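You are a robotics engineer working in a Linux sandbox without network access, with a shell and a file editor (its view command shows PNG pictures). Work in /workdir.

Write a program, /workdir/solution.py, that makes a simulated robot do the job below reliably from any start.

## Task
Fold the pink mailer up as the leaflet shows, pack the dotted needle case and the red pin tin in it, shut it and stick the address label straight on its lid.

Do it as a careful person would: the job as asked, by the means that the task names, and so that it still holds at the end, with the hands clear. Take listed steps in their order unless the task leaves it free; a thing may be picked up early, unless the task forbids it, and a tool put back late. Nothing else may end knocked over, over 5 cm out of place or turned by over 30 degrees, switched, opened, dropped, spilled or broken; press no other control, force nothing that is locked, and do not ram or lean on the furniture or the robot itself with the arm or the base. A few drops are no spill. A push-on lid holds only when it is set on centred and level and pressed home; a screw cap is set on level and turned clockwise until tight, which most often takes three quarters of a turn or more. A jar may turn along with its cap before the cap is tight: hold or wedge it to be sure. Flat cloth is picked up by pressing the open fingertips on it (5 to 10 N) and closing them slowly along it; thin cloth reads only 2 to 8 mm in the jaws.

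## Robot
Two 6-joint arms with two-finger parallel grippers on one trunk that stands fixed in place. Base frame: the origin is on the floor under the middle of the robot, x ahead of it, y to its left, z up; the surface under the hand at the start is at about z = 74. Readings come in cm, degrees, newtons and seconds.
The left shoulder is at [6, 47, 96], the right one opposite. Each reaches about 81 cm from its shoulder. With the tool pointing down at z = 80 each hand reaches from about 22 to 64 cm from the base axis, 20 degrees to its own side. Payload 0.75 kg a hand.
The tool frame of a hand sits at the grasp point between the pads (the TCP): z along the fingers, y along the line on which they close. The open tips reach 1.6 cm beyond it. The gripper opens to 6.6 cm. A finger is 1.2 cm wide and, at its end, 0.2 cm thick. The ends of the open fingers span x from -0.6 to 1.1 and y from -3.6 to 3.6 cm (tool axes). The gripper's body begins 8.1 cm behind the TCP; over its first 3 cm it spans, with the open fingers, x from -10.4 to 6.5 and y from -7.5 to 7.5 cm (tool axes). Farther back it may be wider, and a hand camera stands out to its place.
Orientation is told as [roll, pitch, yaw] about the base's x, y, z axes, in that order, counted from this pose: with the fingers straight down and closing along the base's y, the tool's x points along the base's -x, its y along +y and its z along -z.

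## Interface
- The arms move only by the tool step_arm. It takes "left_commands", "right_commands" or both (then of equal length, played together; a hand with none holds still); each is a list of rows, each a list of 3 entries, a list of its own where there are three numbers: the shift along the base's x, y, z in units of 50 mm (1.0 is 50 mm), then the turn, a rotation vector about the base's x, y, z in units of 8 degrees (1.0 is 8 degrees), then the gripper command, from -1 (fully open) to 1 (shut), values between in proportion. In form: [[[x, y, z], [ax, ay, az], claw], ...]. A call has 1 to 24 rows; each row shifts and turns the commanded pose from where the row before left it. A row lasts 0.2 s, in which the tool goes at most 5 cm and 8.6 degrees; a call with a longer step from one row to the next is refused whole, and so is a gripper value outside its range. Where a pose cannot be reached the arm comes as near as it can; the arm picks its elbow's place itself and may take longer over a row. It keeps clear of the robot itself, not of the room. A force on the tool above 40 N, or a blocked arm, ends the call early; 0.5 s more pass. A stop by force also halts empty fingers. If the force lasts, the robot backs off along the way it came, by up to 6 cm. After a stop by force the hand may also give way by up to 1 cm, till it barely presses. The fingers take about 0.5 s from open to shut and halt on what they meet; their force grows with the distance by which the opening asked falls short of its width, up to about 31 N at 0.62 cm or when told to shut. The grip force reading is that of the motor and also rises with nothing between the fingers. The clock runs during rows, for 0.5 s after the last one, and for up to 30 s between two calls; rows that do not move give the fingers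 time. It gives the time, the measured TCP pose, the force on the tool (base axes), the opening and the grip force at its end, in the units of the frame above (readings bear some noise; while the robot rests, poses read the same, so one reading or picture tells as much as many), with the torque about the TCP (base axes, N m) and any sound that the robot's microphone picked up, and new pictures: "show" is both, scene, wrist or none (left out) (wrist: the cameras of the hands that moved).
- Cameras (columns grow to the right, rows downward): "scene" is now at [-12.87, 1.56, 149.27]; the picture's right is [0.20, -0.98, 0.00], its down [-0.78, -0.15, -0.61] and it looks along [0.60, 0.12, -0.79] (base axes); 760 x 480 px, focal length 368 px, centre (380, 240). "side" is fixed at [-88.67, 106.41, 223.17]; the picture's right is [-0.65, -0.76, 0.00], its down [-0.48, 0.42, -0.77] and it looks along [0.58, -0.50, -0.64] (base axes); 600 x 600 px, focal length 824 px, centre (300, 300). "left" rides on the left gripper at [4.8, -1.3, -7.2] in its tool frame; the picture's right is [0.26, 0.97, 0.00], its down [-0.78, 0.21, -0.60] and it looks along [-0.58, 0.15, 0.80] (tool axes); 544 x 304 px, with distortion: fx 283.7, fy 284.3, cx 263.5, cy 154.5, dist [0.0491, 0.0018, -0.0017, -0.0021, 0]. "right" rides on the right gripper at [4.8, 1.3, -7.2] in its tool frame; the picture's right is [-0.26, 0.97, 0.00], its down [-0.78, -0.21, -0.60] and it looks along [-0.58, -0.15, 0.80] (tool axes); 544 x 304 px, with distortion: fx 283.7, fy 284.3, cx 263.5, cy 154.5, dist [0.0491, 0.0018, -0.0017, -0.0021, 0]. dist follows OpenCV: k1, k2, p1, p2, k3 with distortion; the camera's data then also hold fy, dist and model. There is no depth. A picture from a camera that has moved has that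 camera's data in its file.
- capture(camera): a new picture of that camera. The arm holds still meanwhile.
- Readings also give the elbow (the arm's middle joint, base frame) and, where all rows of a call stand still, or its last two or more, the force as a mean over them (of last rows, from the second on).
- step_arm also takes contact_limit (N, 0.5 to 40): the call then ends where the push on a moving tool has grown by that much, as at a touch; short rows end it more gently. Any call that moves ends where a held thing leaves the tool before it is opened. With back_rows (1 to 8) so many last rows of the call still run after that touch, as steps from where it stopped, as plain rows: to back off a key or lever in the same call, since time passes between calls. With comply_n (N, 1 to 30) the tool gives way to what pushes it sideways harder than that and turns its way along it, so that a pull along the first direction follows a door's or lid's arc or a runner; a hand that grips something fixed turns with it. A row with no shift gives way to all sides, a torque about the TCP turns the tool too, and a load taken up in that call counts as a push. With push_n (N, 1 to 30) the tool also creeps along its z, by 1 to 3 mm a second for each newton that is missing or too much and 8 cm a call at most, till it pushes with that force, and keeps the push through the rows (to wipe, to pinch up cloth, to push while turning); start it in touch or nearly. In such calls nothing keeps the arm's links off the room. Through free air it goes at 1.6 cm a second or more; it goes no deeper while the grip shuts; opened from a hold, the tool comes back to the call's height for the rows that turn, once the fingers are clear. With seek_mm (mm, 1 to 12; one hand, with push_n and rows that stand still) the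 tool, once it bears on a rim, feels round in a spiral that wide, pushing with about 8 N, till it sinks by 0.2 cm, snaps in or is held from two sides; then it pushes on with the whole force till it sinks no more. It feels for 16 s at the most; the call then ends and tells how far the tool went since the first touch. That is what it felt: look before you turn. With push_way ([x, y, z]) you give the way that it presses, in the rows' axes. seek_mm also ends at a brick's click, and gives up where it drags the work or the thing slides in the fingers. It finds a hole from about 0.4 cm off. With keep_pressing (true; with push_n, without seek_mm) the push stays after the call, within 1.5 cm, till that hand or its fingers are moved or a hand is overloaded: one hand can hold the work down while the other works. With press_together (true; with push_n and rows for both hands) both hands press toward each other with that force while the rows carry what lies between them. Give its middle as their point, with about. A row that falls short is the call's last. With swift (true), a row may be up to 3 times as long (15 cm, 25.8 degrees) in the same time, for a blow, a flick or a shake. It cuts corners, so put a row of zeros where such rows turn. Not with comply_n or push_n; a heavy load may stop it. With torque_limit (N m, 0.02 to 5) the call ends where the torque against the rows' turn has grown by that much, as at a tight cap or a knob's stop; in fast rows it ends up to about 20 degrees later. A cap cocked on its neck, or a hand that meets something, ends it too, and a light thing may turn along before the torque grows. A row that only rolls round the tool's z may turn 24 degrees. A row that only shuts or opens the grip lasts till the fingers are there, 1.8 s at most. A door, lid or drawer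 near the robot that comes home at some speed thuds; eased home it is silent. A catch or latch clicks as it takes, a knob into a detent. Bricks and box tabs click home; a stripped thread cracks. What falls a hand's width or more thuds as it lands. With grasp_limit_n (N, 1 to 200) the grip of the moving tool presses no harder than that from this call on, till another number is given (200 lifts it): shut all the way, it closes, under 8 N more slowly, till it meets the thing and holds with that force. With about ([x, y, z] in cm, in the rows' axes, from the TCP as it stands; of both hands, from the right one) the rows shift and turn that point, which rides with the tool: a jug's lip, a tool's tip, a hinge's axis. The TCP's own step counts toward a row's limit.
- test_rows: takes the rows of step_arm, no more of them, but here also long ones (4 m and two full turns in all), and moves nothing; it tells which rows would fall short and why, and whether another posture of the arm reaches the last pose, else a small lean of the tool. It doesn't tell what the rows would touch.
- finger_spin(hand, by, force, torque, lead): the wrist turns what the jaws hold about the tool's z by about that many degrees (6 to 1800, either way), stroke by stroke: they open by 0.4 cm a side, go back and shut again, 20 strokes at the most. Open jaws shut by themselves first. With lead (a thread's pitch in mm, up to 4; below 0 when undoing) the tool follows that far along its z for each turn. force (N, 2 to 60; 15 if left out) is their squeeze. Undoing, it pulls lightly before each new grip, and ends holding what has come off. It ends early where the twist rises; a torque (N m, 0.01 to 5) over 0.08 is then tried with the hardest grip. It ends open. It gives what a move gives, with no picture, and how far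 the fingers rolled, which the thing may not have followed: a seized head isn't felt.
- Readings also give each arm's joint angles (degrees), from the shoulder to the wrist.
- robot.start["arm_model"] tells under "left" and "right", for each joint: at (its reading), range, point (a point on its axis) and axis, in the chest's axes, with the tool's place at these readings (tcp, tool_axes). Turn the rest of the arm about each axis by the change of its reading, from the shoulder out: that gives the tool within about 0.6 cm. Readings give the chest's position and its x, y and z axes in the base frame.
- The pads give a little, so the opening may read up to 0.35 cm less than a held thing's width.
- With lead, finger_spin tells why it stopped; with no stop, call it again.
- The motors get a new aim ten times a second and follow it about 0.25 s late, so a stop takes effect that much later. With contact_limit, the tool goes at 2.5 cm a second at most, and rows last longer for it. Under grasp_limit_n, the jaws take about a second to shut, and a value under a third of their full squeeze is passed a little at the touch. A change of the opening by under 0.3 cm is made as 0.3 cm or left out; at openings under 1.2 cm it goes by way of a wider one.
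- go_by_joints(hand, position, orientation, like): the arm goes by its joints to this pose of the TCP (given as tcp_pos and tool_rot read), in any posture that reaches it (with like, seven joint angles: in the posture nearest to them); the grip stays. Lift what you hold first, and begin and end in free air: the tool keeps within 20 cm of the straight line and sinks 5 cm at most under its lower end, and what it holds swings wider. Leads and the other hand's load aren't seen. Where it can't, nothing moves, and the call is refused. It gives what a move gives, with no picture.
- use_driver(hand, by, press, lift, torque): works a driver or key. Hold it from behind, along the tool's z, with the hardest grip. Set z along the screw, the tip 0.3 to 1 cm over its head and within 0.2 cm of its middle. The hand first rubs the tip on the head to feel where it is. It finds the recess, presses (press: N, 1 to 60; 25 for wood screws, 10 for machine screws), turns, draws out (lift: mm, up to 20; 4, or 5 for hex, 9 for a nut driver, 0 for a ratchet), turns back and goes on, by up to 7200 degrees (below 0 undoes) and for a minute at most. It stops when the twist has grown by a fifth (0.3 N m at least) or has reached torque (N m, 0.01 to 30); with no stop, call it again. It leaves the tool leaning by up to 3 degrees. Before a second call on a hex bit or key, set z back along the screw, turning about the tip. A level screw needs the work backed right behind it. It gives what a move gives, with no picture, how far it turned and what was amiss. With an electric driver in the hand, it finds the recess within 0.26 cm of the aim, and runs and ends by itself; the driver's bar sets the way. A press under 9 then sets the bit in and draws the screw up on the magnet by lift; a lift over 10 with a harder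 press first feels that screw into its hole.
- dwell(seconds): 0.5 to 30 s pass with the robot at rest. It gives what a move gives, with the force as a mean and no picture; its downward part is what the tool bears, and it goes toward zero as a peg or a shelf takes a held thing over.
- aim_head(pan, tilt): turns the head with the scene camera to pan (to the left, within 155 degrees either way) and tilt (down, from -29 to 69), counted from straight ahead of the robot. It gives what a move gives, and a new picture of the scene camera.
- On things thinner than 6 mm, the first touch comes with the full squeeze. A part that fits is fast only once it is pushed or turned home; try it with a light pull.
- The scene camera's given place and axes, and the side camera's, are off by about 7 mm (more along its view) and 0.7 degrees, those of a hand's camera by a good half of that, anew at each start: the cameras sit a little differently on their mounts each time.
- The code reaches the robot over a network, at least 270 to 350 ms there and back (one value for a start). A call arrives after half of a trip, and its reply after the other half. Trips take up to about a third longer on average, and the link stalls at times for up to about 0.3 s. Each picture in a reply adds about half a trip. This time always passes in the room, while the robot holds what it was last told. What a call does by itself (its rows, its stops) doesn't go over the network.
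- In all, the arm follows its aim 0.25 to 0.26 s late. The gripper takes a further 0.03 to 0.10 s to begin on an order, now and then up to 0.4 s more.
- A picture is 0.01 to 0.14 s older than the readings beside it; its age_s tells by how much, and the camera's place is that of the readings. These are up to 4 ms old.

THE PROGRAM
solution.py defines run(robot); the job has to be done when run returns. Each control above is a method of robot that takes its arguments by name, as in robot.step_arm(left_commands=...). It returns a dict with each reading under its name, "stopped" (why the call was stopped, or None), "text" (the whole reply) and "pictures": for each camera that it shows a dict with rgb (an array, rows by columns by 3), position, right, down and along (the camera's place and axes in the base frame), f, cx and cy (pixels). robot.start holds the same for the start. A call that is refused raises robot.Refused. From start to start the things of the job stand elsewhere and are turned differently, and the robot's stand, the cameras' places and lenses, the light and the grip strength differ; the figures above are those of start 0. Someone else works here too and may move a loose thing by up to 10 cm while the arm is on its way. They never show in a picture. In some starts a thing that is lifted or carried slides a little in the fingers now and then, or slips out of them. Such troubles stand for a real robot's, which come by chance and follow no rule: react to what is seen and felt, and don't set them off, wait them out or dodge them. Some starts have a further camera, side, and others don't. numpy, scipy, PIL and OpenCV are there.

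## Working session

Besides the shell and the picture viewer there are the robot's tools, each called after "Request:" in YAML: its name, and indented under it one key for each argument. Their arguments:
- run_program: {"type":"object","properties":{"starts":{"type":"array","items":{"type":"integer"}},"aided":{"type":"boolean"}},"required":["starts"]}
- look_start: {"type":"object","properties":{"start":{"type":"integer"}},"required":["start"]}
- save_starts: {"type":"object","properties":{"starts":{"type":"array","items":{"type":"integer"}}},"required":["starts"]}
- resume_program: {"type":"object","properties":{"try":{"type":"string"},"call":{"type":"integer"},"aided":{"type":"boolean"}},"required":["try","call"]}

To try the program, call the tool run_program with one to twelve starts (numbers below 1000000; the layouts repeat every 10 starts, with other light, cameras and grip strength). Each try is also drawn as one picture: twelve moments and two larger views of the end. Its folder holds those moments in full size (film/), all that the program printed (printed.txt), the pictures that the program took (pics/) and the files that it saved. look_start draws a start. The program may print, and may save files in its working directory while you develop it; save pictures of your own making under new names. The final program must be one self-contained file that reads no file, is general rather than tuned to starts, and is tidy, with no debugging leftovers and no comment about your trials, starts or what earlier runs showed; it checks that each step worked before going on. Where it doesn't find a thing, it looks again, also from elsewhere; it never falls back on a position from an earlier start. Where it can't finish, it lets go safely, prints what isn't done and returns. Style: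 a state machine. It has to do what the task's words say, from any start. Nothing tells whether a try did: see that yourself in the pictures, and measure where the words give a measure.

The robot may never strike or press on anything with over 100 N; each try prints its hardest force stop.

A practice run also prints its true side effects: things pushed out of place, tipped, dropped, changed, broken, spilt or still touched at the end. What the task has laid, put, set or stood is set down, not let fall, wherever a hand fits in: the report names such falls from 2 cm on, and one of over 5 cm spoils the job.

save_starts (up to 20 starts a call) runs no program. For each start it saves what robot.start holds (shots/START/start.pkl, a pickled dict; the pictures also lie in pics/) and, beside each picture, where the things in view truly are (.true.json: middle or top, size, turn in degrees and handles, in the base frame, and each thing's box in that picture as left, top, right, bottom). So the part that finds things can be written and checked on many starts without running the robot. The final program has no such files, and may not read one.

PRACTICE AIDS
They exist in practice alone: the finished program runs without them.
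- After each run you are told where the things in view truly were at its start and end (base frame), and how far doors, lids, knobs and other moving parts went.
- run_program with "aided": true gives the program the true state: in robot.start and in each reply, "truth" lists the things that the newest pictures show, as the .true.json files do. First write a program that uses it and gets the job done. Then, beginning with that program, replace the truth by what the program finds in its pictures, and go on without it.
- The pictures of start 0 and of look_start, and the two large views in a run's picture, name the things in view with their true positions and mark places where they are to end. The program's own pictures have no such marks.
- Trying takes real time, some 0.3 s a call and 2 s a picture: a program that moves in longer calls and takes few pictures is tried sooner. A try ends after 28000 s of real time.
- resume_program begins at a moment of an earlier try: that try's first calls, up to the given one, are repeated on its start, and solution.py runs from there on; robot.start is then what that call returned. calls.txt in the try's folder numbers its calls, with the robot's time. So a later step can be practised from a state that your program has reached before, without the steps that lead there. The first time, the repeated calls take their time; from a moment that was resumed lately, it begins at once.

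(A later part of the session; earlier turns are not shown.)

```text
truly, parts that move: pink mailer left inner wall turns from 90 (shut) to 0 (open) degrees: -0 at the start, -0 to 100.8 on the way, 86.8 at the end; pink mailer left wall top turns from 90 (shut) to 0 (open) degrees: -0 at the start, -0 to 94.7 on the way, 92.5 at the end; pink mailer left outer wall turns from 90 (shut) to 0 (open) degrees: 0 at the start, -0.3 to 91.8 on the way, 89.5 at the end; pink mailer left back ear turns from 90 (shut) to 0 (open) degrees: 0 at the start, -42.5 to 149.3 on the way, 89.4 at the end; pink mailer left front ear turns from 90 (shut) to 0 (open) degrees: -0 at the start, -63.1 to 144.2 on the way, 89.4 at the end; pink mailer left lid wing turns from 90 (shut) to 0 (open) degrees: 0 at the start, -1.9 to 161.9 on the way, 92 at the end; pink mailer back wall turns from 90 (shut) to 0 (open) degrees: -0 at the start, -0.2 to 143.9 on the way, 91.4 at the end; pink mailer front wall turns from 90 (shut) to 0 (open) degrees: 0 at the start, 0 to 156.5 on the way, 89.1 at the end
The mailer is folded, packed, shut and labelled.

start 83: the program ran to its end; ended at 1216 s after 392 calls; force stops 0; side effects: none; picture: runs/067_start83/film.png
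truly, at the start (base frame, cm): pink mailer middle [31.0, 3.3, 75.0], turned -63.0 degrees; dotted needle case middle [49.7, 36.8, 75.7], turned 57.0 degrees; pink mailer inside top [31.4, 3.4, 75.2], turned -63.0 degrees; red pin tin middle [36.6, 40.0, 75.3], turned -25.0 degrees; address label middle [36.9, -27.0, 82.4], turned -90.0 degrees; pink mailer right outer wall middle [36.0, -6.7, 75.0], turned to 0.0 degrees (shut 90.0, open 0.0); pink mailer right wall top middle [37.4, -9.4, 75.0], turned to -0.0 degrees (shut 90.0, open 0.0); pink mailer right front ear middle [28.7, -9.4, 75.0], turned to -0.0 degrees (shut 90.0, open 0.0); pink mailer right inner wall middle [38.7, -12.1, 75.0], turned to -0.0 degrees (shut 90.0, open 0.0); pink mailer right back ear middle [42.5, -2.4, 75.0], turned to 0.0 degrees (shut 90.0, open 0.0); black project board middle [36.1, 2.0, 74.4], turned -90.0 degrees; pink mailer front wall middle [24.0, -0.3, 75.0], turned to 0.0 degrees (shut 90.0, open 0.0); pink mailer back wall middle [38.1, 6.8, 75.0], turned to -0.0 degrees (shut 90.0, open 0.0); pink mailer left back ear middle [33.3, 15.9, 75.0], turned to 0.0 degrees (shut 90.0, open 0.0); pink mailer left lid wing middle [40.9, 18.5, 75.0], turned to 0.0 degrees (shut 90.0, open 0.0); pink mailer right lid wing middle [49.2, 2.1, 75.0], turned to 0.0 degrees (shut 90.0, open 0.0)
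truly, at the end (base frame, cm): pink mailer middle [36.6, -1.1, 75.0], turned -93.0 degrees; dotted needle case middle [37.6, 2.3, 76.0], turned -4.0 degrees; pink mailer inside top [37.0, -1.1, 75.2], turned -93.0 degrees; red pin tin middle [37.5, -4.6, 76.0], turned -59.0 degrees; address label middle [36.8, -3.3, 80.6], turned -92.0 degrees; label feeder middle [41.6, -27.0, 78.6], turned -90.0 degrees; pink mailer right wall top middle [36.2, -9.1, 80.5], turned to 91.0 degrees (shut 90.0, open 0.0); pink mailer right front ear middle [33.2, -9.0, 77.7], turned to 89.4 degrees (shut 90.0, open 0.0); pink mailer right outer wall middle [36.2, -9.5, 77.8], turned to 89.5 degrees (shut 90.0, open 0.0); pink mailer right inner wall middle [36.2, -8.7, 77.9], turned to 88.2 degrees (shut 90.0, open 0.0); pink mailer left wall top middle [37.0, 6.9, 80.5], turned to 90.4 degrees (shut 90.0, open 0.0); pink mailer right lid wing middle [36.3, -8.3, 78.4], turned to 91.5 degrees (shut 90.0, open 0.0); pink mailer right back ear middle [39.0, -9.3, 77.6], turned to 89.4 degrees (shut 90.0, open 0.0); pink mailer left front ear middle [34.1, 7.0, 77.7], turned to 89.4 degrees (shut 90.0, open 0.0); pink mailer left outer wall middle [37.0, 7.2, 77.8], turned to 89.5 degrees (shut 90.0, open 0.0); pink mailer left inner wall middle [37.0, 6.5, 77.9], turned to 88.8 degrees (shut 90.0, open 0.0)
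truly, parts that move: pink mailer right outer wall turns from 90 (shut) to 0 (open) degrees: 0 at the start, -0.2 to 90.5 on the way, 89.5 at the end; pink mailer right wall top turns from 90 (shut) to 0 (open) degrees: -0 at the start, -0 to 99.3 on the way, 91 at the end; pink mailer right front ear turns from 90 (shut) to 0 (open) degrees: -0 at the start, -68.4 to 146.3 on the way, 89.4 at the end; pink mailer right inner wall turns from 90 (shut) to 0 (open) degrees: -0 at the start, -0 to 101.2 on the way, 88.2 at the end; pink mailer right back ear turns from 90 (shut) to 0 (open) degrees: 0 at the start, -20.2 to 145.2 on the way, 89.4 at the end; pink mailer front wall turns from 90 (shut) to 0 (open) degrees: 0 at the start, 0 to 158 on the way, 89.3 at the end; pink mailer back wall turns from 90 (shut) to 0 (open) degrees: -0 at the start, -0.1 to 145.1 on the way, 91.1 at the end; pink mailer left back ear turns from 90 (shut) to 0 (open) degrees: 0 at the start, -43.7 to 151.5 on the way, 89.4 at the end
Once more: smooth the label.
Interrupted: out of reach
Not done: smooth the label.

start 84: the program ran to its end; ended at 1099 s after 359 calls; force stops 0; side effects: none; picture: runs/067_start84/film.png
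truly, at the start (base frame, cm): pink mailer middle [33.8, -4.3, 75.0], turned -57.0 degrees; dotted needle case middle [50.6, 22.1, 75.7], turned 36.0 degrees; pink mailer inside top [34.1, -4.1, 75.2], turned -57.0 degrees; red pin tin middle [29.9, 30.0, 75.7], turned 141.0 degrees; address label middle [36.9, -32.4, 82.4], turned -93.0 degrees; pink mailer front wall middle [27.2, -8.6, 75.0], turned to 0.0 degrees (shut 90.0, open 0.0); pink mailer left back ear middle [34.7, 8.5, 75.0], turned to 0.0 degrees (shut 90.0, open 0.0); pink mailer left front ear middle [21.7, 0.1, 75.0], turned to -0.0 degrees (shut 90.0, open 0.0); pink mailer right front ear middle [32.9, -17.1, 75.0], turned to -0.0 degrees (shut 90.0, open 0.0); pink mailer left inner wall middle [24.4, 10.1, 75.0], turned to -0.0 degrees (shut 90.0, open 0.0); pink mailer left wall top middle [26.1, 7.6, 75.0], turned to -0.0 degrees (shut 90.0, open 0.0); pink mailer left lid wing middle [41.9, 12.0, 75.0], turned to 0.0 degrees (shut 90.0, open 0.0); pink mailer left outer wall middle [27.7, 5.0, 75.0], turned to 0.0 degrees (shut 90.0, open 0.0); black project board middle [37.9, -3.4, 74.4], turned -93.0 degrees; pink mailer right outer wall middle [39.8, -13.6, 75.0], turned to 0.0 degrees (shut 90.0, open 0.0); pink mailer back wall middle [40.4, 0.0, 75.0], turned to -0.0 degrees (shut 90.0, open 0.0)
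truly, at the end (base frame, cm): pink mailer middle [36.0, -2.1, 75.0], turned -90.0 degrees; dotted needle case middle [36.6, 1.5, 76.0], turned -2.0 degrees; pink mailer inside top [36.4, -2.1, 75.2], turned -90.0 degrees; red pin tin middle [36.5, -5.0, 76.0], turned 80.0 degrees; address label middle [36.2, -4.3, 80.5], turned -89.0 degrees; label feeder middle [41.6, -32.6, 78.6], turned -93.0 degrees; pink mailer right wall top middle [36.0, -10.2, 80.5], turned to 90.4 degrees (shut 90.0, open 0.0); pink mailer right front ear middle [33.0, -10.1, 77.7], turned to 89.4 degrees (shut 90.0, open 0.0); pink mailer right outer wall middle [36.0, -10.5, 77.8], turned to 89.5 degrees (shut 90.0, open 0.0); pink mailer right inner wall middle [36.0, -9.8, 77.9], turned to 88.9 degrees (shut 90.0, open 0.0); pink mailer right lid wing middle [36.0, -9.3, 78.3], turned to 91.7 degrees (shut 90.0, open 0.0); pink mailer right back ear middle [38.8, -10.2, 77.6], turned to 89.4 degrees (shut 90.0, open 0.0); pink mailer left wall top middle [36.1, 5.9, 80.5], turned to 91.4 degrees (shut 90.0, open 0.0); pink mailer left front ear middle [33.1, 5.9, 77.7], turned to 89.4 degrees (shut 90.0, open 0.0); pink mailer left outer wall middle [36.1, 6.2, 77.8], turned to 89.5 degrees (shut 90.0, open 0.0); pink mailer left inner wall middle [36.1, 5.5, 77.9], turned to 87.8 degrees (shut 90.0, open 0.0)
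truly, parts that move: pink mailer front wall turns from 90 (shut) to 0 (open) degrees: 0 at the start, 0 to 156.2 on the way, 89.1 at the end; pink mailer left back ear turns from 90 (shut) to 0 (open) degrees: 0 at the start, -42.2 to 148.3 on the way, 89.4 at the end; pink mailer left front ear turns from 90 (shut) to 0 (open) degrees: -0 at the start, -62.4 to 145.6 on the way, 89.4 at the end; pink mailer right front ear turns from 90 (shut) to 0 (open) degrees: -0 at the start, -62.4 to 144.9 on the way, 89.4 at the end; pink mailer left inner wall turns from 90 (shut) to 0 (open) degrees: -0 at the start, -0.2 to 109.4 on the way, 87.8 at the end; pink mailer left wall top turns from 90 (shut) to 0 (open) degrees: -0 at the start, -0 to 94.1 on the way, 91.4 at the end; pink mailer left lid wing turns from 90 (shut) to 0 (open) degrees: 0 at the start, -2.5 to 161.5 on the way, 92.8 at the end; pink mailer left outer wall turns from 90 (shut) to 0 (open) degrees: 0 at the start, -0.2 to 92.1 on the way, 89.5 at the end
Once more: raise the right side.
The mailer is folded, packed, shut and labelled.

start 85: the program ran to its end; ended at 1264 s after 396 calls; force stops 0; side effects: none; picture: runs/067_start85/film.png
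truly, at the start (base frame, cm): pink mailer middle [39.4, -9.0, 75.0], turned -90.0 degrees; dotted needle case middle [58.7, 27.3, 75.7], turned 93.0 degrees; pink mailer inside top [39.8, -9.0, 75.2], turned -90.0 degrees; red pin tin middle [42.6, 28.8, 75.3], turned 34.0 degrees; address label middle [47.1, -37.9, 82.4], turned -90.0 degrees; pink mailer left inner wall middle [39.3, 8.2, 75.0], turned to -0.0 degrees (shut 90.0, open 0.0); pink mailer left wall top middle [39.4, 5.2, 75.0], turned to -0.0 degrees (shut 90.0, open 0.0); pink mailer left front ear middle [31.6, 1.2, 75.0], turned to -0.0 degrees (shut 90.0, open 0.0); pink mailer left outer wall middle [39.4, 2.1, 75.0], turned to -0.0 degrees (shut 90.0, open 0.0); pink mailer left back ear middle [47.1, 1.3, 75.0], turned to 0.0 degrees (shut 90.0, open 0.0); pink mailer right front ear middle [31.7, -19.2, 75.0], turned to -0.0 degrees (shut 90.0, open 0.0); pink mailer front wall middle [31.6, -9.0, 75.0], turned to 0.0 degrees (shut 90.0, open 0.0); pink mailer right outer wall middle [39.5, -20.1, 75.0], turned to -0.0 degrees (shut 90.0, open 0.0); pink mailer right wall top middle [39.5, -23.2, 75.0], turned to -0.0 degrees (shut 90.0, open 0.0); pink mailer right inner wall middle [39.5, -26.2, 75.0], turned to -0.0 degrees (shut 90.0, open 0.0); pink mailer back wall middle [47.3, -8.9, 75.0], turned to -0.0 degrees (shut 90.0, open 0.0)
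truly, at the end (base frame, cm): pink mailer middle [35.1, -1.4, 75.0], turned -89.0 degrees; dotted needle case middle [35.7, 2.0, 76.0], turned 179.0 degrees; pink mailer inside top [35.5, -1.4, 75.2], turned -89.0 degrees; red pin tin middle [35.8, -4.6, 76.0], turned 5.0 degrees; address label middle [35.6, -3.7, 80.5], turned -88.0 degrees; label feeder middle [51.8, -38.0, 78.6], turned -90.0 degrees; pink mailer right wall top middle [35.3, -9.5, 80.5], turned to 91.0 degrees (shut 90.0, open 0.0); pink mailer right front ear middle [32.3, -9.5, 77.7], turned to 89.4 degrees (shut 90.0, open 0.0); pink mailer right outer wall middle [35.3, -9.8, 77.8], turned to 89.5 degrees (shut 90.0, open 0.0); pink mailer right inner wall middle [35.3, -9.1, 77.9], turned to 88.3 degrees (shut 90.0, open 0.0); pink mailer right lid wing middle [35.3, -8.6, 78.3], turned to 91.6 degrees (shut 90.0, open 0.0); pink mailer right back ear middle [38.1, -9.4, 77.6], turned to 89.4 degrees (shut 90.0, open 0.0); pink mailer left wall top middle [35.0, 6.6, 80.5], turned to 93.0 degrees (shut 90.0, open 0.0); pink mailer left front ear middle [32.0, 6.5, 77.7], turned to 89.4 degrees (shut 90.0, open 0.0); pink mailer left outer wall middle [34.9, 6.9, 77.8], turned to 89.5 degrees (shut 90.0, open 0.0); pink mailer left inner wall middle [35.0, 6.2, 77.8], turned to 86.3 degrees (shut 90.0, open 0.0)
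truly, parts that move: pink mailer left inner wall turns from 90 (shut) to 0 (open) degrees: -0 at the start, -0.1 to 100.8 on the way, 86.3 at the end; pink mailer left wall top turns from 90 (shut) to 0 (open) degrees: -0 at the start, -0 to 98.2 on the way, 93 at the end; pink mailer left front ear turns from 90 (shut) to 0 (open) degrees: -0 at the start, -70.4 to 143.5 on the way, 89.4 at the end; pink mailer left outer wall turns from 90 (shut) to 0 (open) degrees: -0 at the start, -0.2 to 90.7 on the way, 89.5 at the end; pink mailer left back ear turns from 90 (shut) to 0 (open) degrees: 0 at the start, -44.6 to 150.8 on the way, 89.5 at the end; pink mailer right front ear turns from 90 (shut) to 0 (open) degrees: -0 at the start, -70.4 to 143.4 on the way, 89.4 at the end; pink mailer front wall turns from 90 (shut) to 0 (open) degrees: 0 at the start, 0 to 158.7 on the way, 89.1 at the end; pink mailer right outer wall turns from 90 (shut) to 0 (open) degrees: -0 at the start, -0.2 to 90.5 on the way, 89.5 at the end
Once more: place the mailer.
Once more: place the mailer.
Once more: place the mailer.
Once more: lift the flaps.
The mailer is folded, packed, shut and labelled.

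start 86: the program ran to its end; ended at 1119 s after 368 calls; force stops 0; side effects: none; picture: runs/067_start86/film.png
truly, at the start (base frame, cm): pink mailer middle [29.6, -3.6, 75.0], turned -91.0 degrees; dotted needle case middle [46.8, 23.9, 75.7], turned -99.0 degrees; pink mailer inside top [30.0, -3.6, 75.2], turned -91.0 degrees; red pin tin middle [29.1, 20.5, 75.7], turned -108.0 degrees; address label middle [36.5, -32.8, 82.4], turned -91.0 degrees; pink mailer right back ear middle [37.1, -14.0, 75.0], turned to 0.0 degrees (shut 90.0, open 0.0); label feeder middle [41.0, -32.9, 78.6], turned -91.0 degrees; pink mailer right wall top middle [29.3, -17.8, 75.0], turned to -0.0 degrees (shut 90.0, open 0.0); pink mailer right outer wall middle [29.4, -14.7, 75.0], turned to 0.0 degrees (shut 90.0, open 0.0); pink mailer right inner wall middle [29.2, -20.8, 75.0], turned to -0.0 degrees (shut 90.0, open 0.0); pink mailer left inner wall middle [30.0, 13.6, 75.0], turned to -0.0 degrees (shut 90.0, open 0.0); pink mailer left wall top middle [30.0, 10.6, 75.0], turned to -0.0 degrees (shut 90.0, open 0.0); pink mailer right lid wing middle [45.1, -13.1, 75.0], turned to 0.0 degrees (shut 90.0, open 0.0); pink mailer left outer wall middle [29.9, 7.5, 75.0], turned to 0.0 degrees (shut 90.0, open 0.0); pink mailer left back ear middle [37.6, 6.5, 75.0], turned to 0.0 degrees (shut 90.0, open 0.0); pink mailer back wall middle [37.5, -3.8, 75.0], turned to -0.0 degrees (shut 90.0, open 0.0)
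truly, at the end (base frame, cm): pink mailer middle [35.0, -1.4, 75.0], turned -91.0 degrees; dotted needle case middle [35.3, 2.0, 76.0], turned 180.0 degrees; pink mailer inside top [35.4, -1.4, 75.2], turned -91.0 degrees; red pin tin middle [35.1, -4.6, 76.0], turned -145.0 degrees; address label middle [35.3, -3.6, 80.5], turned -91.0 degrees; label feeder middle [41.1, -32.9, 78.6], turned -91.0 degrees; pink mailer right wall top middle [34.8, -9.4, 80.5], turned to 91.9 degrees (shut 90.0, open 0.0); pink mailer right front ear middle [31.9, -9.3, 77.7], turned to 89.4 degrees (shut 90.0, open 0.0); pink mailer right outer wall middle [34.8, -9.7, 77.8], turned to 89.5 degrees (shut 90.0, open 0.0); pink mailer right inner wall middle [34.8, -9.0, 77.9], turned to 87.3 degrees (shut 90.0, open 0.0); pink mailer right lid wing middle [34.9, -8.5, 78.3], turned to 92.6 degrees (shut 90.0, open 0.0); pink mailer right back ear middle [37.7, -9.5, 77.6], turned to 89.4 degrees (shut 90.0, open 0.0); pink mailer left wall top middle [35.2, 6.6, 80.5], turned to 90.6 degrees (shut 90.0, open 0.0); pink mailer left front ear middle [32.2, 6.7, 77.7], turned to 89.4 degrees (shut 90.0, open 0.0); pink mailer left outer wall middle [35.2, 7.0, 77.8], turned to 89.5 degrees (shut 90.0, open 0.0); pink mailer left inner wall middle [35.2, 6.3, 77.9], turned to 88.7 degrees (shut 90.0, open 0.0)
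truly, parts that move: pink mailer right back ear turns from 90 (shut) to 0 (open) degrees: 0 at the start, -28.8 to 148.9 on the way, 89.4 at the end; pink mailer right wall top turns from 90 (shut) to 0 (open) degrees: -0 at the start, -0 to 94 on the way, 91.9 at the end; pink mailer right outer wall turns from 90 (shut) to 0 (open) degrees: 0 at the start, -0.2 to 90.6 on the way, 89.5 at the end; pink mailer right inner wall turns from 90 (shut) to 0 (open) degrees: -0 at the start, -0 to 107.5 on the way, 87.3 at the end; pink mailer left inner wall turns from 90 (shut) to 0 (open) degrees: -0 at the start, -0 to 100.8 on the way, 88.7 at the end; pink mailer left wall top turns from 90 (shut) to 0 (open) degrees: -0 at the start, -0 to 94.3 on the way, 90.6 at the end; pink mailer right lid wing turns from 90 (shut) to 0 (open) degrees: 0 at the start, 0 to 163.1 on the way, 92.6 at the end; pink mailer left outer wall turns from 90 (shut) to 0 (open) degrees: 0 at the start, -0.2 to 90.5 on the way, 89.5 at the end
The mailer is folded, packed, shut and labelled.

start 87: the program ran to its end; ended at 1134 s after 373 calls; force stops 1, the hardest at 40 N; side effects: none; picture: runs/067_start87/film.png
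truly, at the start (base frame, cm): pink mailer middle [34.7, 1.0, 75.0], turned -95.0 degrees; dotted needle case middle [54.7, 28.7, 75.7], turned 35.0 degrees; pink mailer inside top [35.1, 1.0, 75.2], turned -95.0 degrees; red pin tin middle [31.1, 30.2, 75.7], turned 161.0 degrees; address label middle [40.8, -32.6, 82.4], turned -91.0 degrees; pink mailer right outer wall middle [33.8, -10.0, 75.0], turned to 0.0 degrees (shut 90.0, open 0.0); pink mailer right wall top middle [33.5, -13.1, 75.0], turned to -0.0 degrees (shut 90.0, open 0.0); pink mailer right back ear middle [41.6, -9.8, 75.0], turned to 0.0 degrees (shut 90.0, open 0.0); pink mailer right inner wall middle [33.3, -16.1, 75.0], turned to -0.0 degrees (shut 90.0, open 0.0); pink mailer right front ear middle [26.1, -8.5, 75.0], turned to -0.0 degrees (shut 90.0, open 0.0); black project board middle [40.9, -3.6, 74.4], turned -91.0 degrees; pink mailer back wall middle [42.6, 0.4, 75.0], turned to -0.0 degrees (shut 90.0, open 0.0); pink mailer front wall middle [26.9, 1.7, 75.0], turned to 0.0 degrees (shut 90.0, open 0.0); pink mailer left inner wall middle [36.2, 18.1, 75.0], turned to -0.0 degrees (shut 90.0, open 0.0); pink mailer left wall top middle [35.9, 15.2, 75.0], turned to -0.0 degrees (shut 90.0, open 0.0); pink mailer right lid wing middle [49.6, -9.5, 75.0], turned to 0.0 degrees (shut 90.0, open 0.0)
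truly, at the end (base frame, cm): pink mailer middle [36.0, -1.8, 75.0], turned -91.0 degrees; dotted needle case middle [36.9, 1.5, 76.0], turned -1.0 degrees; pink mailer inside top [36.4, -1.8, 75.2], turned -91.0 degrees; red pin tin middle [36.6, -5.1, 76.0], turned 99.0 degrees; address label middle [36.3, -4.2, 80.5], turned -90.0 degrees; label feeder middle [45.4, -32.8, 78.6], turned -91.0 degrees; pink mailer right wall top middle [35.9, -9.8, 80.5], turned to 90.7 degrees (shut 90.0, open 0.0); pink mailer right front ear middle [32.9, -9.8, 77.7], turned to 89.4 degrees (shut 90.0, open 0.0); pink mailer right outer wall middle [35.9, -10.1, 77.8], turned to 89.5 degrees (shut 90.0, open 0.0); pink mailer right inner wall middle [35.9, -9.4, 77.9], turned to 88.5 degrees (shut 90.0, open 0.0); pink mailer right lid wing middle [36.0, -8.9, 78.3], turned to 92.8 degrees (shut 90.0, open 0.0); pink mailer right back ear middle [38.7, -9.8, 77.6], turned to 89.4 degrees (shut 90.0, open 0.0); pink mailer left wall top middle [36.1, 6.2, 80.6], turned to 89.3 degrees (shut 90.0, open 0.0); pink mailer left front ear middle [33.1, 6.3, 77.7], turned to 89.4 degrees (shut 90.0, open 0.0); pink mailer left outer wall middle [36.1, 6.6, 77.8], turned to 89.5 degrees (shut 90.0, open 0.0); pink mailer left inner wall middle [36.1, 5.9, 77.9], turned to 89.9 degrees (shut 90.0, open 0.0)
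truly, parts that move: pink mailer right outer wall turns from 90 (shut) to 0 (open) degrees: 0 at the start, -0.2 to 90.5 on the way, 89.5 at the end; pink mailer right wall top turns from 90 (shut) to 0 (open) degrees: -0 at the start, -0 to 94.1 on the way, 90.7 at the end; pink mailer right back ear turns from 90 (shut) to 0 (open) degrees: 0 at the start, -18.5 to 147.6 on the way, 89.4 at the end; pink mailer right inner wall turns from 90 (shut) to 0 (open) degrees: -0 at the start, -0.7 to 107.4 on the way, 88.5 at the end; pink mailer right front ear turns from 90 (shut) to 0 (open) degrees: -0 at the start, -37.1 to 147.6 on the way, 89.4 at the end; pink mailer back wall turns from 90 (shut) to 0 (open) degrees: -0 at the start, -0.3 to 144.5 on the way, 91.4 at the end; pink mailer front wall turns from 90 (shut) to 0 (open) degrees: 0 at the start, 0 to 149.3 on the way, 89.1 at the end; pink mailer left inner wall turns from 90 (shut) to 0 (open) degrees: -0 at the start, -0.1 to 111.1 on the way, 89.9 at the end
Interrupted: stopped in row 2 (left hand): the force on the tool passed its limit at 40 N (the readings are from after the stop); the commanded pose is now the measured one
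Once more: place the mailer.
Once more: lift the flaps.
The mailer is folded, packed, shut and labelled.

start 88: the program ran to its end; ended at 1193 s after 380 calls; force stops 0; side effects: none; picture: runs/067_start88/film.png
truly, at the start (base frame, cm): pink mailer middle [44.4, -12.6, 75.0], turned 10.0 degrees; dotted needle case middle [50.4, 23.7, 75.7], turned -48.0 degrees; pink mailer inside top [44.4, -12.2, 75.2], turned 10.0 degrees; red pin tin middle [28.3, 17.2, 75.7], turned 116.0 degrees; address label middle [41.8, -37.1, 82.4], turned -90.0 degrees; pink mailer left lid wing middle [32.7, 1.3, 75.0], turned to 0.0 degrees (shut 90.0, open 0.0); pink mailer tuck flap middle [40.5, 10.1, 75.0], turned to -0.0 degrees (shut 90.0, open 0.0); pink mailer lid middle [41.7, 2.8, 75.0], turned to -0.0 degrees (shut 90.0, open 0.0); pink mailer left back ear middle [33.0, -6.7, 75.0], turned to 0.0 degrees (shut 90.0, open 0.0); pink mailer back wall middle [43.1, -4.8, 75.0], turned to -0.0 degrees (shut 90.0, open 0.0); pink mailer right lid wing middle [50.8, 4.5, 75.0], turned to 0.0 degrees (shut 90.0, open 0.0); black project board middle [41.4, -8.1, 74.4], turned -90.0 degrees; pink mailer left front ear middle [35.7, -22.0, 75.0], turned to -0.0 degrees (shut 90.0, open 0.0); pink mailer left outer wall middle [33.5, -14.5, 75.0], turned to 0.0 degrees (shut 90.0, open 0.0); pink mailer left wall top middle [30.5, -15.0, 75.0], turned to -0.0 degrees (shut 90.0, open 0.0); pink mailer right back ear middle [53.2, -3.2, 75.0], turned to 0.0 degrees (shut 90.0, open 0.0)
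truly, at the end (base frame, cm): pink mailer middle [35.6, -1.9, 75.0], turned -90.0 degrees; dotted needle case middle [36.0, 1.4, 76.0], turned 180.0 degrees; pink mailer inside top [36.0, -1.9, 75.2], turned -90.0 degrees; red pin tin middle [36.3, -5.3, 76.0], turned 26.0 degrees; address label middle [35.8, -4.4, 80.5], turned -89.0 degrees; label feeder middle [46.5, -37.1, 78.6], turned -90.0 degrees; pink mailer right wall top middle [35.6, -10.0, 80.5], turned to 91.3 degrees (shut 90.0, open 0.0); pink mailer right front ear middle [32.7, -9.9, 77.7], turned to 89.4 degrees (shut 90.0, open 0.0); pink mailer right outer wall middle [35.6, -10.3, 77.8], turned to 89.5 degrees (shut 90.0, open 0.0); pink mailer right inner wall middle [35.6, -9.6, 77.9], turned to 87.9 degrees (shut 90.0, open 0.0); pink mailer right lid wing middle [35.7, -9.1, 78.3], turned to 91.7 degrees (shut 90.0, open 0.0); pink mailer right back ear middle [38.5, -9.9, 77.6], turned to 89.4 degrees (shut 90.0, open 0.0); pink mailer left wall top middle [35.6, 6.1, 80.6], turned to 89.6 degrees (shut 90.0, open 0.0); pink mailer left front ear middle [32.7, 6.1, 77.7], turned to 89.4 degrees (shut 90.0, open 0.0); pink mailer left outer wall middle [35.7, 6.4, 77.8], turned to 89.5 degrees (shut 90.0, open 0.0); pink mailer left inner wall middle [35.6, 5.7, 77.9], turned to 89.7 degrees (shut 90.0, open 0.0)
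truly, parts that move: pink mailer left lid wing turns from 90 (shut) to 0 (open) degrees: 0 at the start, -2 to 160.9 on the way, 92.2 at the end; pink mailer tuck flap turns from 90 (shut) to 0 (open) degrees: -0 at the start, -12.1 to 125.3 on the way, 88.2 at the end; pink mailer lid turns from 90 (shut) to 0 (open) degrees: -0 at the start, -39.3 to 91.5 on the way, 91.3 at the end; pink mailer left back ear turns from 90 (shut) to 0 (open) degrees: 0 at the start, -42.4 to 150.8 on the way, 89.4 at the end; pink mailer back wall turns from 90 (shut) to 0 (open) degrees: -0 at the start, -0.4 to 142.9 on the way, 91.3 at the end; pink mailer right lid wing turns from 90 (shut) to 0 (open) degrees: 0 at the start, -1.1 to 159.5 on the way, 91.7 at the end; pink mailer left front ear turns from 90 (shut) to 0 (open) degrees: -0 at the start, -70.1 to 144.9 on the way, 89.4 at the end; pink mailer left outer wall turns from 90 (shut) to 0 (open) degrees: 0 at the start, -0.3 to 91.1 on the way, 89.5 at the end
Once more: place the mailer.
Once more: lift the flaps.
The mailer is folded, packed, shut and labelled.

start 89: the program ran to its end; ended at 1160 s after 372 calls; force stops 0; side effects: none; picture: runs/067_start89/film.png
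truly, at the start (base frame, cm): pink mailer middle [40.2, 1.2, 75.0], turned -92.0 degrees; dotted needle case middle [63.4, 25.4, 75.7], turned -116.0 degrees; pink mailer inside top [40.6, 1.2, 75.2], turned -92.0 degrees; red pin tin middle [31.4, 24.9, 75.7], turned -109.0 degrees; address label middle [46.9, -28.0, 82.4], turned -92.0 degrees; pink mailer right front ear middle [32.2, -8.8, 75.0], turned to -0.0 degrees (shut 90.0, open 0.0); pink mailer left front ear middle [32.7, 11.7, 75.0], turned to -0.0 degrees (shut 90.0, open 0.0); pink mailer right outer wall middle [39.9, -9.8, 75.0], turned to 0.0 degrees (shut 90.0, open 0.0); pink mailer right wall top middle [39.8, -12.9, 75.0], turned to -0.0 degrees (shut 90.0, open 0.0); pink mailer right inner wall middle [39.7, -15.9, 75.0], turned to -0.0 degrees (shut 90.0, open 0.0); pink mailer left wall top middle [40.6, 15.4, 75.0], turned to -0.0 degrees (shut 90.0, open 0.0); pink mailer left outer wall middle [40.5, 12.3, 75.0], turned to 0.0 degrees (shut 90.0, open 0.0); pink mailer left inner wall middle [40.7, 18.4, 75.0], turned to -0.0 degrees (shut 90.0, open 0.0); pink mailer front wall middle [32.3, 1.5, 75.0], turned to 0.0 degrees (shut 90.0, open 0.0); pink mailer right back ear middle [47.7, -9.2, 75.0], turned to 0.0 degrees (shut 90.0, open 0.0); pink mailer left back ear middle [48.3, 11.2, 75.0], turned to 0.0 degrees (shut 90.0, open 0.0)
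truly, at the end (base frame, cm): pink mailer middle [36.4, -1.7, 75.0], turned -90.0 degrees; dotted needle case middle [37.3, 2.0, 76.0], turned 180.0 degrees; pink mailer inside top [36.8, -1.7, 75.2], turned -90.0 degrees; red pin tin middle [37.0, -4.9, 76.0], turned -167.0 degrees; address label middle [36.7, -4.0, 80.5], turned -90.0 degrees; label feeder middle [51.6, -28.1, 78.6], turned -92.0 degrees; pink mailer right wall top middle [36.3, -9.7, 80.5], turned to 90.1 degrees (shut 90.0, open 0.0); pink mailer right outer wall middle [36.3, -10.0, 77.8], turned to 89.5 degrees (shut 90.0, open 0.0); pink mailer right inner wall middle [36.3, -9.3, 77.9], turned to 89.2 degrees (shut 90.0, open 0.0); pink mailer right lid wing middle [36.4, -8.7, 78.3], turned to 93.1 degrees (shut 90.0, open 0.0); pink mailer right back ear middle [39.2, -9.7, 77.6], turned to 89.4 degrees (shut 90.0, open 0.0); pink mailer left wall top middle [36.4, 6.4, 80.5], turned to 94.1 degrees (shut 90.0, open 0.0); pink mailer left front ear middle [33.5, 6.4, 77.7], turned to 89.4 degrees (shut 90.0, open 0.0); pink mailer left outer wall middle [36.4, 6.7, 77.8], turned to 89.5 degrees (shut 90.0, open 0.0); pink mailer left inner wall middle [36.4, 6.0, 77.8], turned to 85.1 degrees (shut 90.0, open 0.0); pink mailer left lid wing middle [36.5, 5.4, 78.3], turned to 93.8 degrees (shut 90.0, open 0.0)
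truly, parts that move: pink mailer right front ear turns from 90 (shut) to 0 (open) degrees: -0 at the start, -32.1 to 146.8 on the way, 89.4 at the end; pink mailer left front ear turns from 90 (shut) to 0 (open) degrees: -0 at the start, -32.1 to 142 on the way, 89.4 at the end; pink mailer right outer wall turns from 90 (shut) to 0 (open) degrees: 0 at the start, -0.2 to 90.5 on the way, 89.5 at the end; pink mailer right wall top turns from 90 (shut) to 0 (open) degrees: -0 at the start, -0.3 to 94.1 on the way, 90.1 at the end; pink mailer right inner wall turns from 90 (shut) to 0 (open) degrees: -0 at the start, -0 to 110.2 on the way, 89.2 at the end; pink mailer left wall top turns from 90 (shut) to 0 (open) degrees: -0 at the start, -0 to 94.5 on the way, 94.1 at the end; pink mailer left outer wall turns from 90 (shut) to 0 (open) degrees: 0 at the start, -0.2 to 92.4 on the way, 89.5 at the end; pink mailer left inner wall turns from 90 (shut) to 0 (open) degrees: -0 at the start, -0.1 to 110.6 on the way, 85.1 at the end
Once more: raise the right side.
The mailer is folded, packed, shut and labelled.

start 90: the program ran to its end; ended at 1160 s after 370 calls; force stops 0; side effects: none; picture: runs/067_start90/film.png
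truly, at the start (base frame, cm): pink mailer middle [40.1, -9.2, 75.0], turned 5.0 degrees; dotted needle case middle [56.9, 28.1, 75.7], turned 62.0 degrees; pink mailer inside top [40.1, -8.8, 75.2], turned 5.0 degrees; red pin tin middle [32.0, 26.2, 75.7], turned -23.0 degrees; address label middle [40.8, -29.2, 82.4], turned -91.0 degrees; pink mailer left outer wall middle [29.1, -10.2, 75.0], turned to -0.0 degrees (shut 90.0, open 0.0); pink mailer left front ear middle [30.7, -17.8, 75.0], turned to -0.0 degrees (shut 90.0, open 0.0); pink mailer left wall top middle [26.0, -10.5, 75.0], turned to -0.0 degrees (shut 90.0, open 0.0); pink mailer front wall middle [40.9, -17.0, 75.0], turned to 0.0 degrees (shut 90.0, open 0.0); pink mailer left back ear middle [29.2, -2.4, 75.0], turned to 0.0 degrees (shut 90.0, open 0.0); pink mailer left inner wall middle [23.0, -10.8, 75.0], turned to -0.0 degrees (shut 90.0, open 0.0); pink mailer back wall middle [39.4, -1.3, 75.0], turned to -0.0 degrees (shut 90.0, open 0.0); black project board middle [41.0, -0.2, 74.4], turned -91.0 degrees; pink mailer tuck flap middle [38.0, 13.7, 75.0], turned to -0.0 degrees (shut 90.0, open 0.0); pink mailer left lid wing middle [29.5, 5.6, 75.0], turned to 0.0 degrees (shut 90.0, open 0.0); label feeder middle [45.3, -29.3, 78.6], turned -91.0 degrees
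truly, at the end (base frame, cm): pink mailer middle [36.4, -1.7, 75.0], turned -92.0 degrees; dotted needle case middle [36.8, 1.8, 76.0], turned 1.0 degrees; pink mailer inside top [36.8, -1.7, 75.2], turned -92.0 degrees; red pin tin middle [36.8, -5.0, 76.0], turned -57.0 degrees; address label middle [36.6, -4.0, 80.5], turned -92.0 degrees; label feeder middle [45.4, -29.3, 78.6], turned -91.0 degrees; pink mailer right wall top middle [36.1, -9.7, 80.5], turned to 91.8 degrees (shut 90.0, open 0.0); pink mailer right front ear middle [33.1, -9.6, 77.7], turned to 89.4 degrees (shut 90.0, open 0.0); pink mailer right outer wall middle [36.1, -10.0, 77.8], turned to 89.5 degrees (shut 90.0, open 0.0); pink mailer right inner wall middle [36.1, -9.3, 77.9], turned to 87.5 degrees (shut 90.0, open 0.0); pink mailer right lid wing middle [36.2, -8.8, 78.3], turned to 91.9 degrees (shut 90.0, open 0.0); pink mailer right back ear middle [38.9, -9.8, 77.6], turned to 89.4 degrees (shut 90.0, open 0.0); pink mailer left wall top middle [36.7, 6.3, 80.5], turned to 91.0 degrees (shut 90.0, open 0.0); pink mailer left front ear middle [33.7, 6.4, 77.7], turned to 89.4 degrees (shut 90.0, open 0.0); pink mailer left outer wall middle [36.7, 6.7, 77.8], turned to 89.5 degrees (shut 90.0, open 0.0); pink mailer left inner wall middle [36.7, 6.0, 77.9], turned to 88.3 degrees (shut 90.0, open 0.0)
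truly, parts that move: pink mailer left outer wall turns from 90 (shut) to 0 (open) degrees: -0 at the start, -0.3 to 90.5 on the way, 89.5 at the end; pink mailer left front ear turns from 90 (shut) to 0 (open) degrees: -0 at the start, -57.6 to 145.8 on the way, 89.4 at the end; pink mailer left wall top turns from 90 (shut) to 0 (open) degrees: -0 at the start, -0 to 94.1 on the way, 91 at the end; pink mailer front wall turns from 90 (shut) to 0 (open) degrees: 0 at the start, 0 to 154.8 on the way, 89.1 at the end; pink mailer left back ear turns from 90 (shut) to 0 (open) degrees: 0 at the start, -43.7 to 148.7 on the way, 89.4 at the end; pink mailer left inner wall turns from 90 (shut) to 0 (open) degrees: -0 at the start, -0 to 107.6 on the way, 88.3 at the end; pink mailer back wall turns from 90 (shut) to 0 (open) degrees: -0 at the start, -0.2 to 144.2 on the way, 91.4 at the end; pink mailer tuck flap turns from 90 (shut) to 0 (open) degrees: -0 at the start, -12.2 to 127.7 on the way, 88.3 at the end
Once more: place the mailer.
Once more: lift the flaps.
The mailer is folded, packed, shut and labelled.

start 91: the program ran to its end; ended at 1181 s after 377 calls; force stops 0; side effects: none; picture: runs/067_start91/film.png
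truly, at the start (base frame, cm): pink mailer middle [34.7, 0.2, 75.0], turned -115.0 degrees; dotted needle case middle [48.3, 31.8, 75.7], turned -90.0 degrees; pink mailer inside top [35.1, 0.1, 75.2], turned -115.0 degrees; red pin tin middle [29.6, 24.2, 75.7], turned 29.0 degrees; address label middle [44.5, -31.7, 82.4], turned -87.0 degrees; pink mailer right outer wall middle [29.9, -9.8, 75.0], turned to 0.0 degrees (shut 90.0, open 0.0); pink mailer right back ear middle [37.3, -12.3, 75.0], turned to 0.0 degrees (shut 90.0, open 0.0); pink mailer right wall top middle [28.6, -12.6, 75.0], turned to -0.0 degrees (shut 90.0, open 0.0); pink mailer back wall middle [41.8, -3.2, 75.0], turned to -0.0 degrees (shut 90.0, open 0.0); pink mailer right inner wall middle [27.3, -15.3, 75.0], turned to -0.0 degrees (shut 90.0, open 0.0); black project board middle [42.4, -2.7, 74.4], turned -87.0 degrees; pink mailer right front ear middle [23.3, -5.7, 75.0], turned to -0.0 degrees (shut 90.0, open 0.0); pink mailer right lid wing middle [44.9, -14.8, 75.0], turned to 0.0 degrees (shut 90.0, open 0.0); pink mailer front wall middle [27.6, 3.6, 75.0], turned to 0.0 degrees (shut 90.0, open 0.0); pink mailer lid middle [48.8, -6.5, 75.0], turned to -0.0 degrees (shut 90.0, open 0.0); pink mailer left inner wall middle [42.1, 15.8, 75.0], turned to -0.0 degrees (shut 90.0, open 0.0)
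truly, at the end (base frame, cm): pink mailer middle [35.8, 0.6, 75.0], turned -92.0 degrees; dotted needle case middle [36.6, 3.9, 76.0], turned 178.0 degrees; pink mailer inside top [36.2, 0.6, 75.2], turned -92.0 degrees; red pin tin middle [36.5, -2.8, 76.0], turned -32.0 degrees; address label middle [36.2, -1.8, 80.5], turned -92.0 degrees; label feeder middle [49.2, -31.5, 78.6], turned -87.0 degrees; pink mailer left wall top middle [36.2, 8.6, 80.5], turned to 92.4 degrees (shut 90.0, open 0.0); pink mailer left front ear middle [33.2, 8.7, 77.7], turned to 89.4 degrees (shut 90.0, open 0.0); pink mailer right wall top middle [35.5, -7.4, 80.5], turned to 91.8 degrees (shut 90.0, open 0.0); pink mailer left outer wall middle [36.2, 8.9, 77.8], turned to 89.5 degrees (shut 90.0, open 0.0); pink mailer left inner wall middle [36.2, 8.2, 77.9], turned to 86.8 degrees (shut 90.0, open 0.0); pink mailer left lid wing middle [36.2, 7.6, 78.3], turned to 95.1 degrees (shut 90.0, open 0.0); pink mailer right front ear middle [32.5, -7.3, 77.7], turned to 89.4 degrees (shut 90.0, open 0.0); pink mailer right outer wall middle [35.5, -7.8, 77.8], turned to 89.5 degrees (shut 90.0, open 0.0); pink mailer left back ear middle [39.0, 8.5, 77.6], turned to 89.4 degrees (shut 90.0, open 0.0); pink mailer right inner wall middle [35.5, -7.1, 77.9], turned to 87.5 degrees (shut 90.0, open 0.0)
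truly, parts that move: pink mailer right outer wall turns from 90 (shut) to 0 (open) degrees: 0 at the start, -0.2 to 90.5 on the way, 89.5 at the end; pink mailer right back ear turns from 90 (shut) to 0 (open) degrees: 0 at the start, -25 to 149.2 on the way, 89.4 at the end; pink mailer right wall top turns from 90 (shut) to 0 (open) degrees: -0 at the start, -0 to 95.2 on the way, 91.8 at the end; pink mailer back wall turns from 90 (shut) to 0 (open) degrees: -0 at the start, -0 to 146.9 on the way, 91.4 at the end; pink mailer right inner wall turns from 90 (shut) to 0 (open) degrees: -0 at the start, -0 to 102.3 on the way, 87.5 at the end; pink mailer right front ear turns from 90 (shut) to 0 (open) degrees: -0 at the start, -69.1 to 142.5 on the way, 89.4 at the end; pink mailer right lid wing turns from 90 (shut) to 0 (open) degrees: 0 at the start, -2 to 164 on the way, 94.7 at the end; pink mailer front wall turns from 90 (shut) to 0 (open) degrees: 0 at the start, 0 to 158.3 on the way, 89.1 at the end
Once more: fold the left side.
Once more: latch the left side.
The mailer is folded, packed, shut and labelled.
```

```bash
cd /workdir && cp solution.py tmp/solution_067.py && rm -rf tmp/dev_067 && cp -r dev tmp/dev_067 && tail -25 runs/067_start83/calls.txt | cut -c1-220 && ls runs/067_start83 runs/067_start83/film && ls runs/067_start83/pics | tail -12
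```

```text
368 1165.0 s step_arm
369 1169.2 s step_arm
370 1170.4 s step_arm
371 1176.3 s step_arm
372 1179.0 s step_arm
373 1180.1 s step_arm
374 1181.2 s step_arm
375 1182.3 s step_arm
376 1183.4 s step_arm
377 1184.5 s step_arm
378 1185.8 s step_arm
379 1190.1 s step_arm
380 1192.0 s step_arm
381 1193.3 s step_arm
382 1194.4 s step_arm
383 1195.5 s step_arm
384 1196.5 s step_arm
385 1197.6 s step_arm
386 1198.7 s step_arm
387 1199.7 s step_arm
388 1200.8 s step_arm
389 1203.9 s step_arm
390 1206.8 s step_arm
391 1212.9 s step_arm
392 1216.2 s step_arm
runs/067_start83:
calls.txt
film
film.png
pics
printed.txt
solution.py

runs/067_start83/film:
00_0s.png
01_37s.png
02_91s.png
03_132s.png
04_194s.png
05_316s.png
06_445s.png
07_703s.png
08_777s.png
09_916s.png
10_1081s.png
11_1216s.png
404_left.json
404_left.png
404_right.json
404_right.png
420_left.json
420_left.png
420_right.json
420_right.png
422_left.json
422_left.png
422_right.json
422_right.png
```

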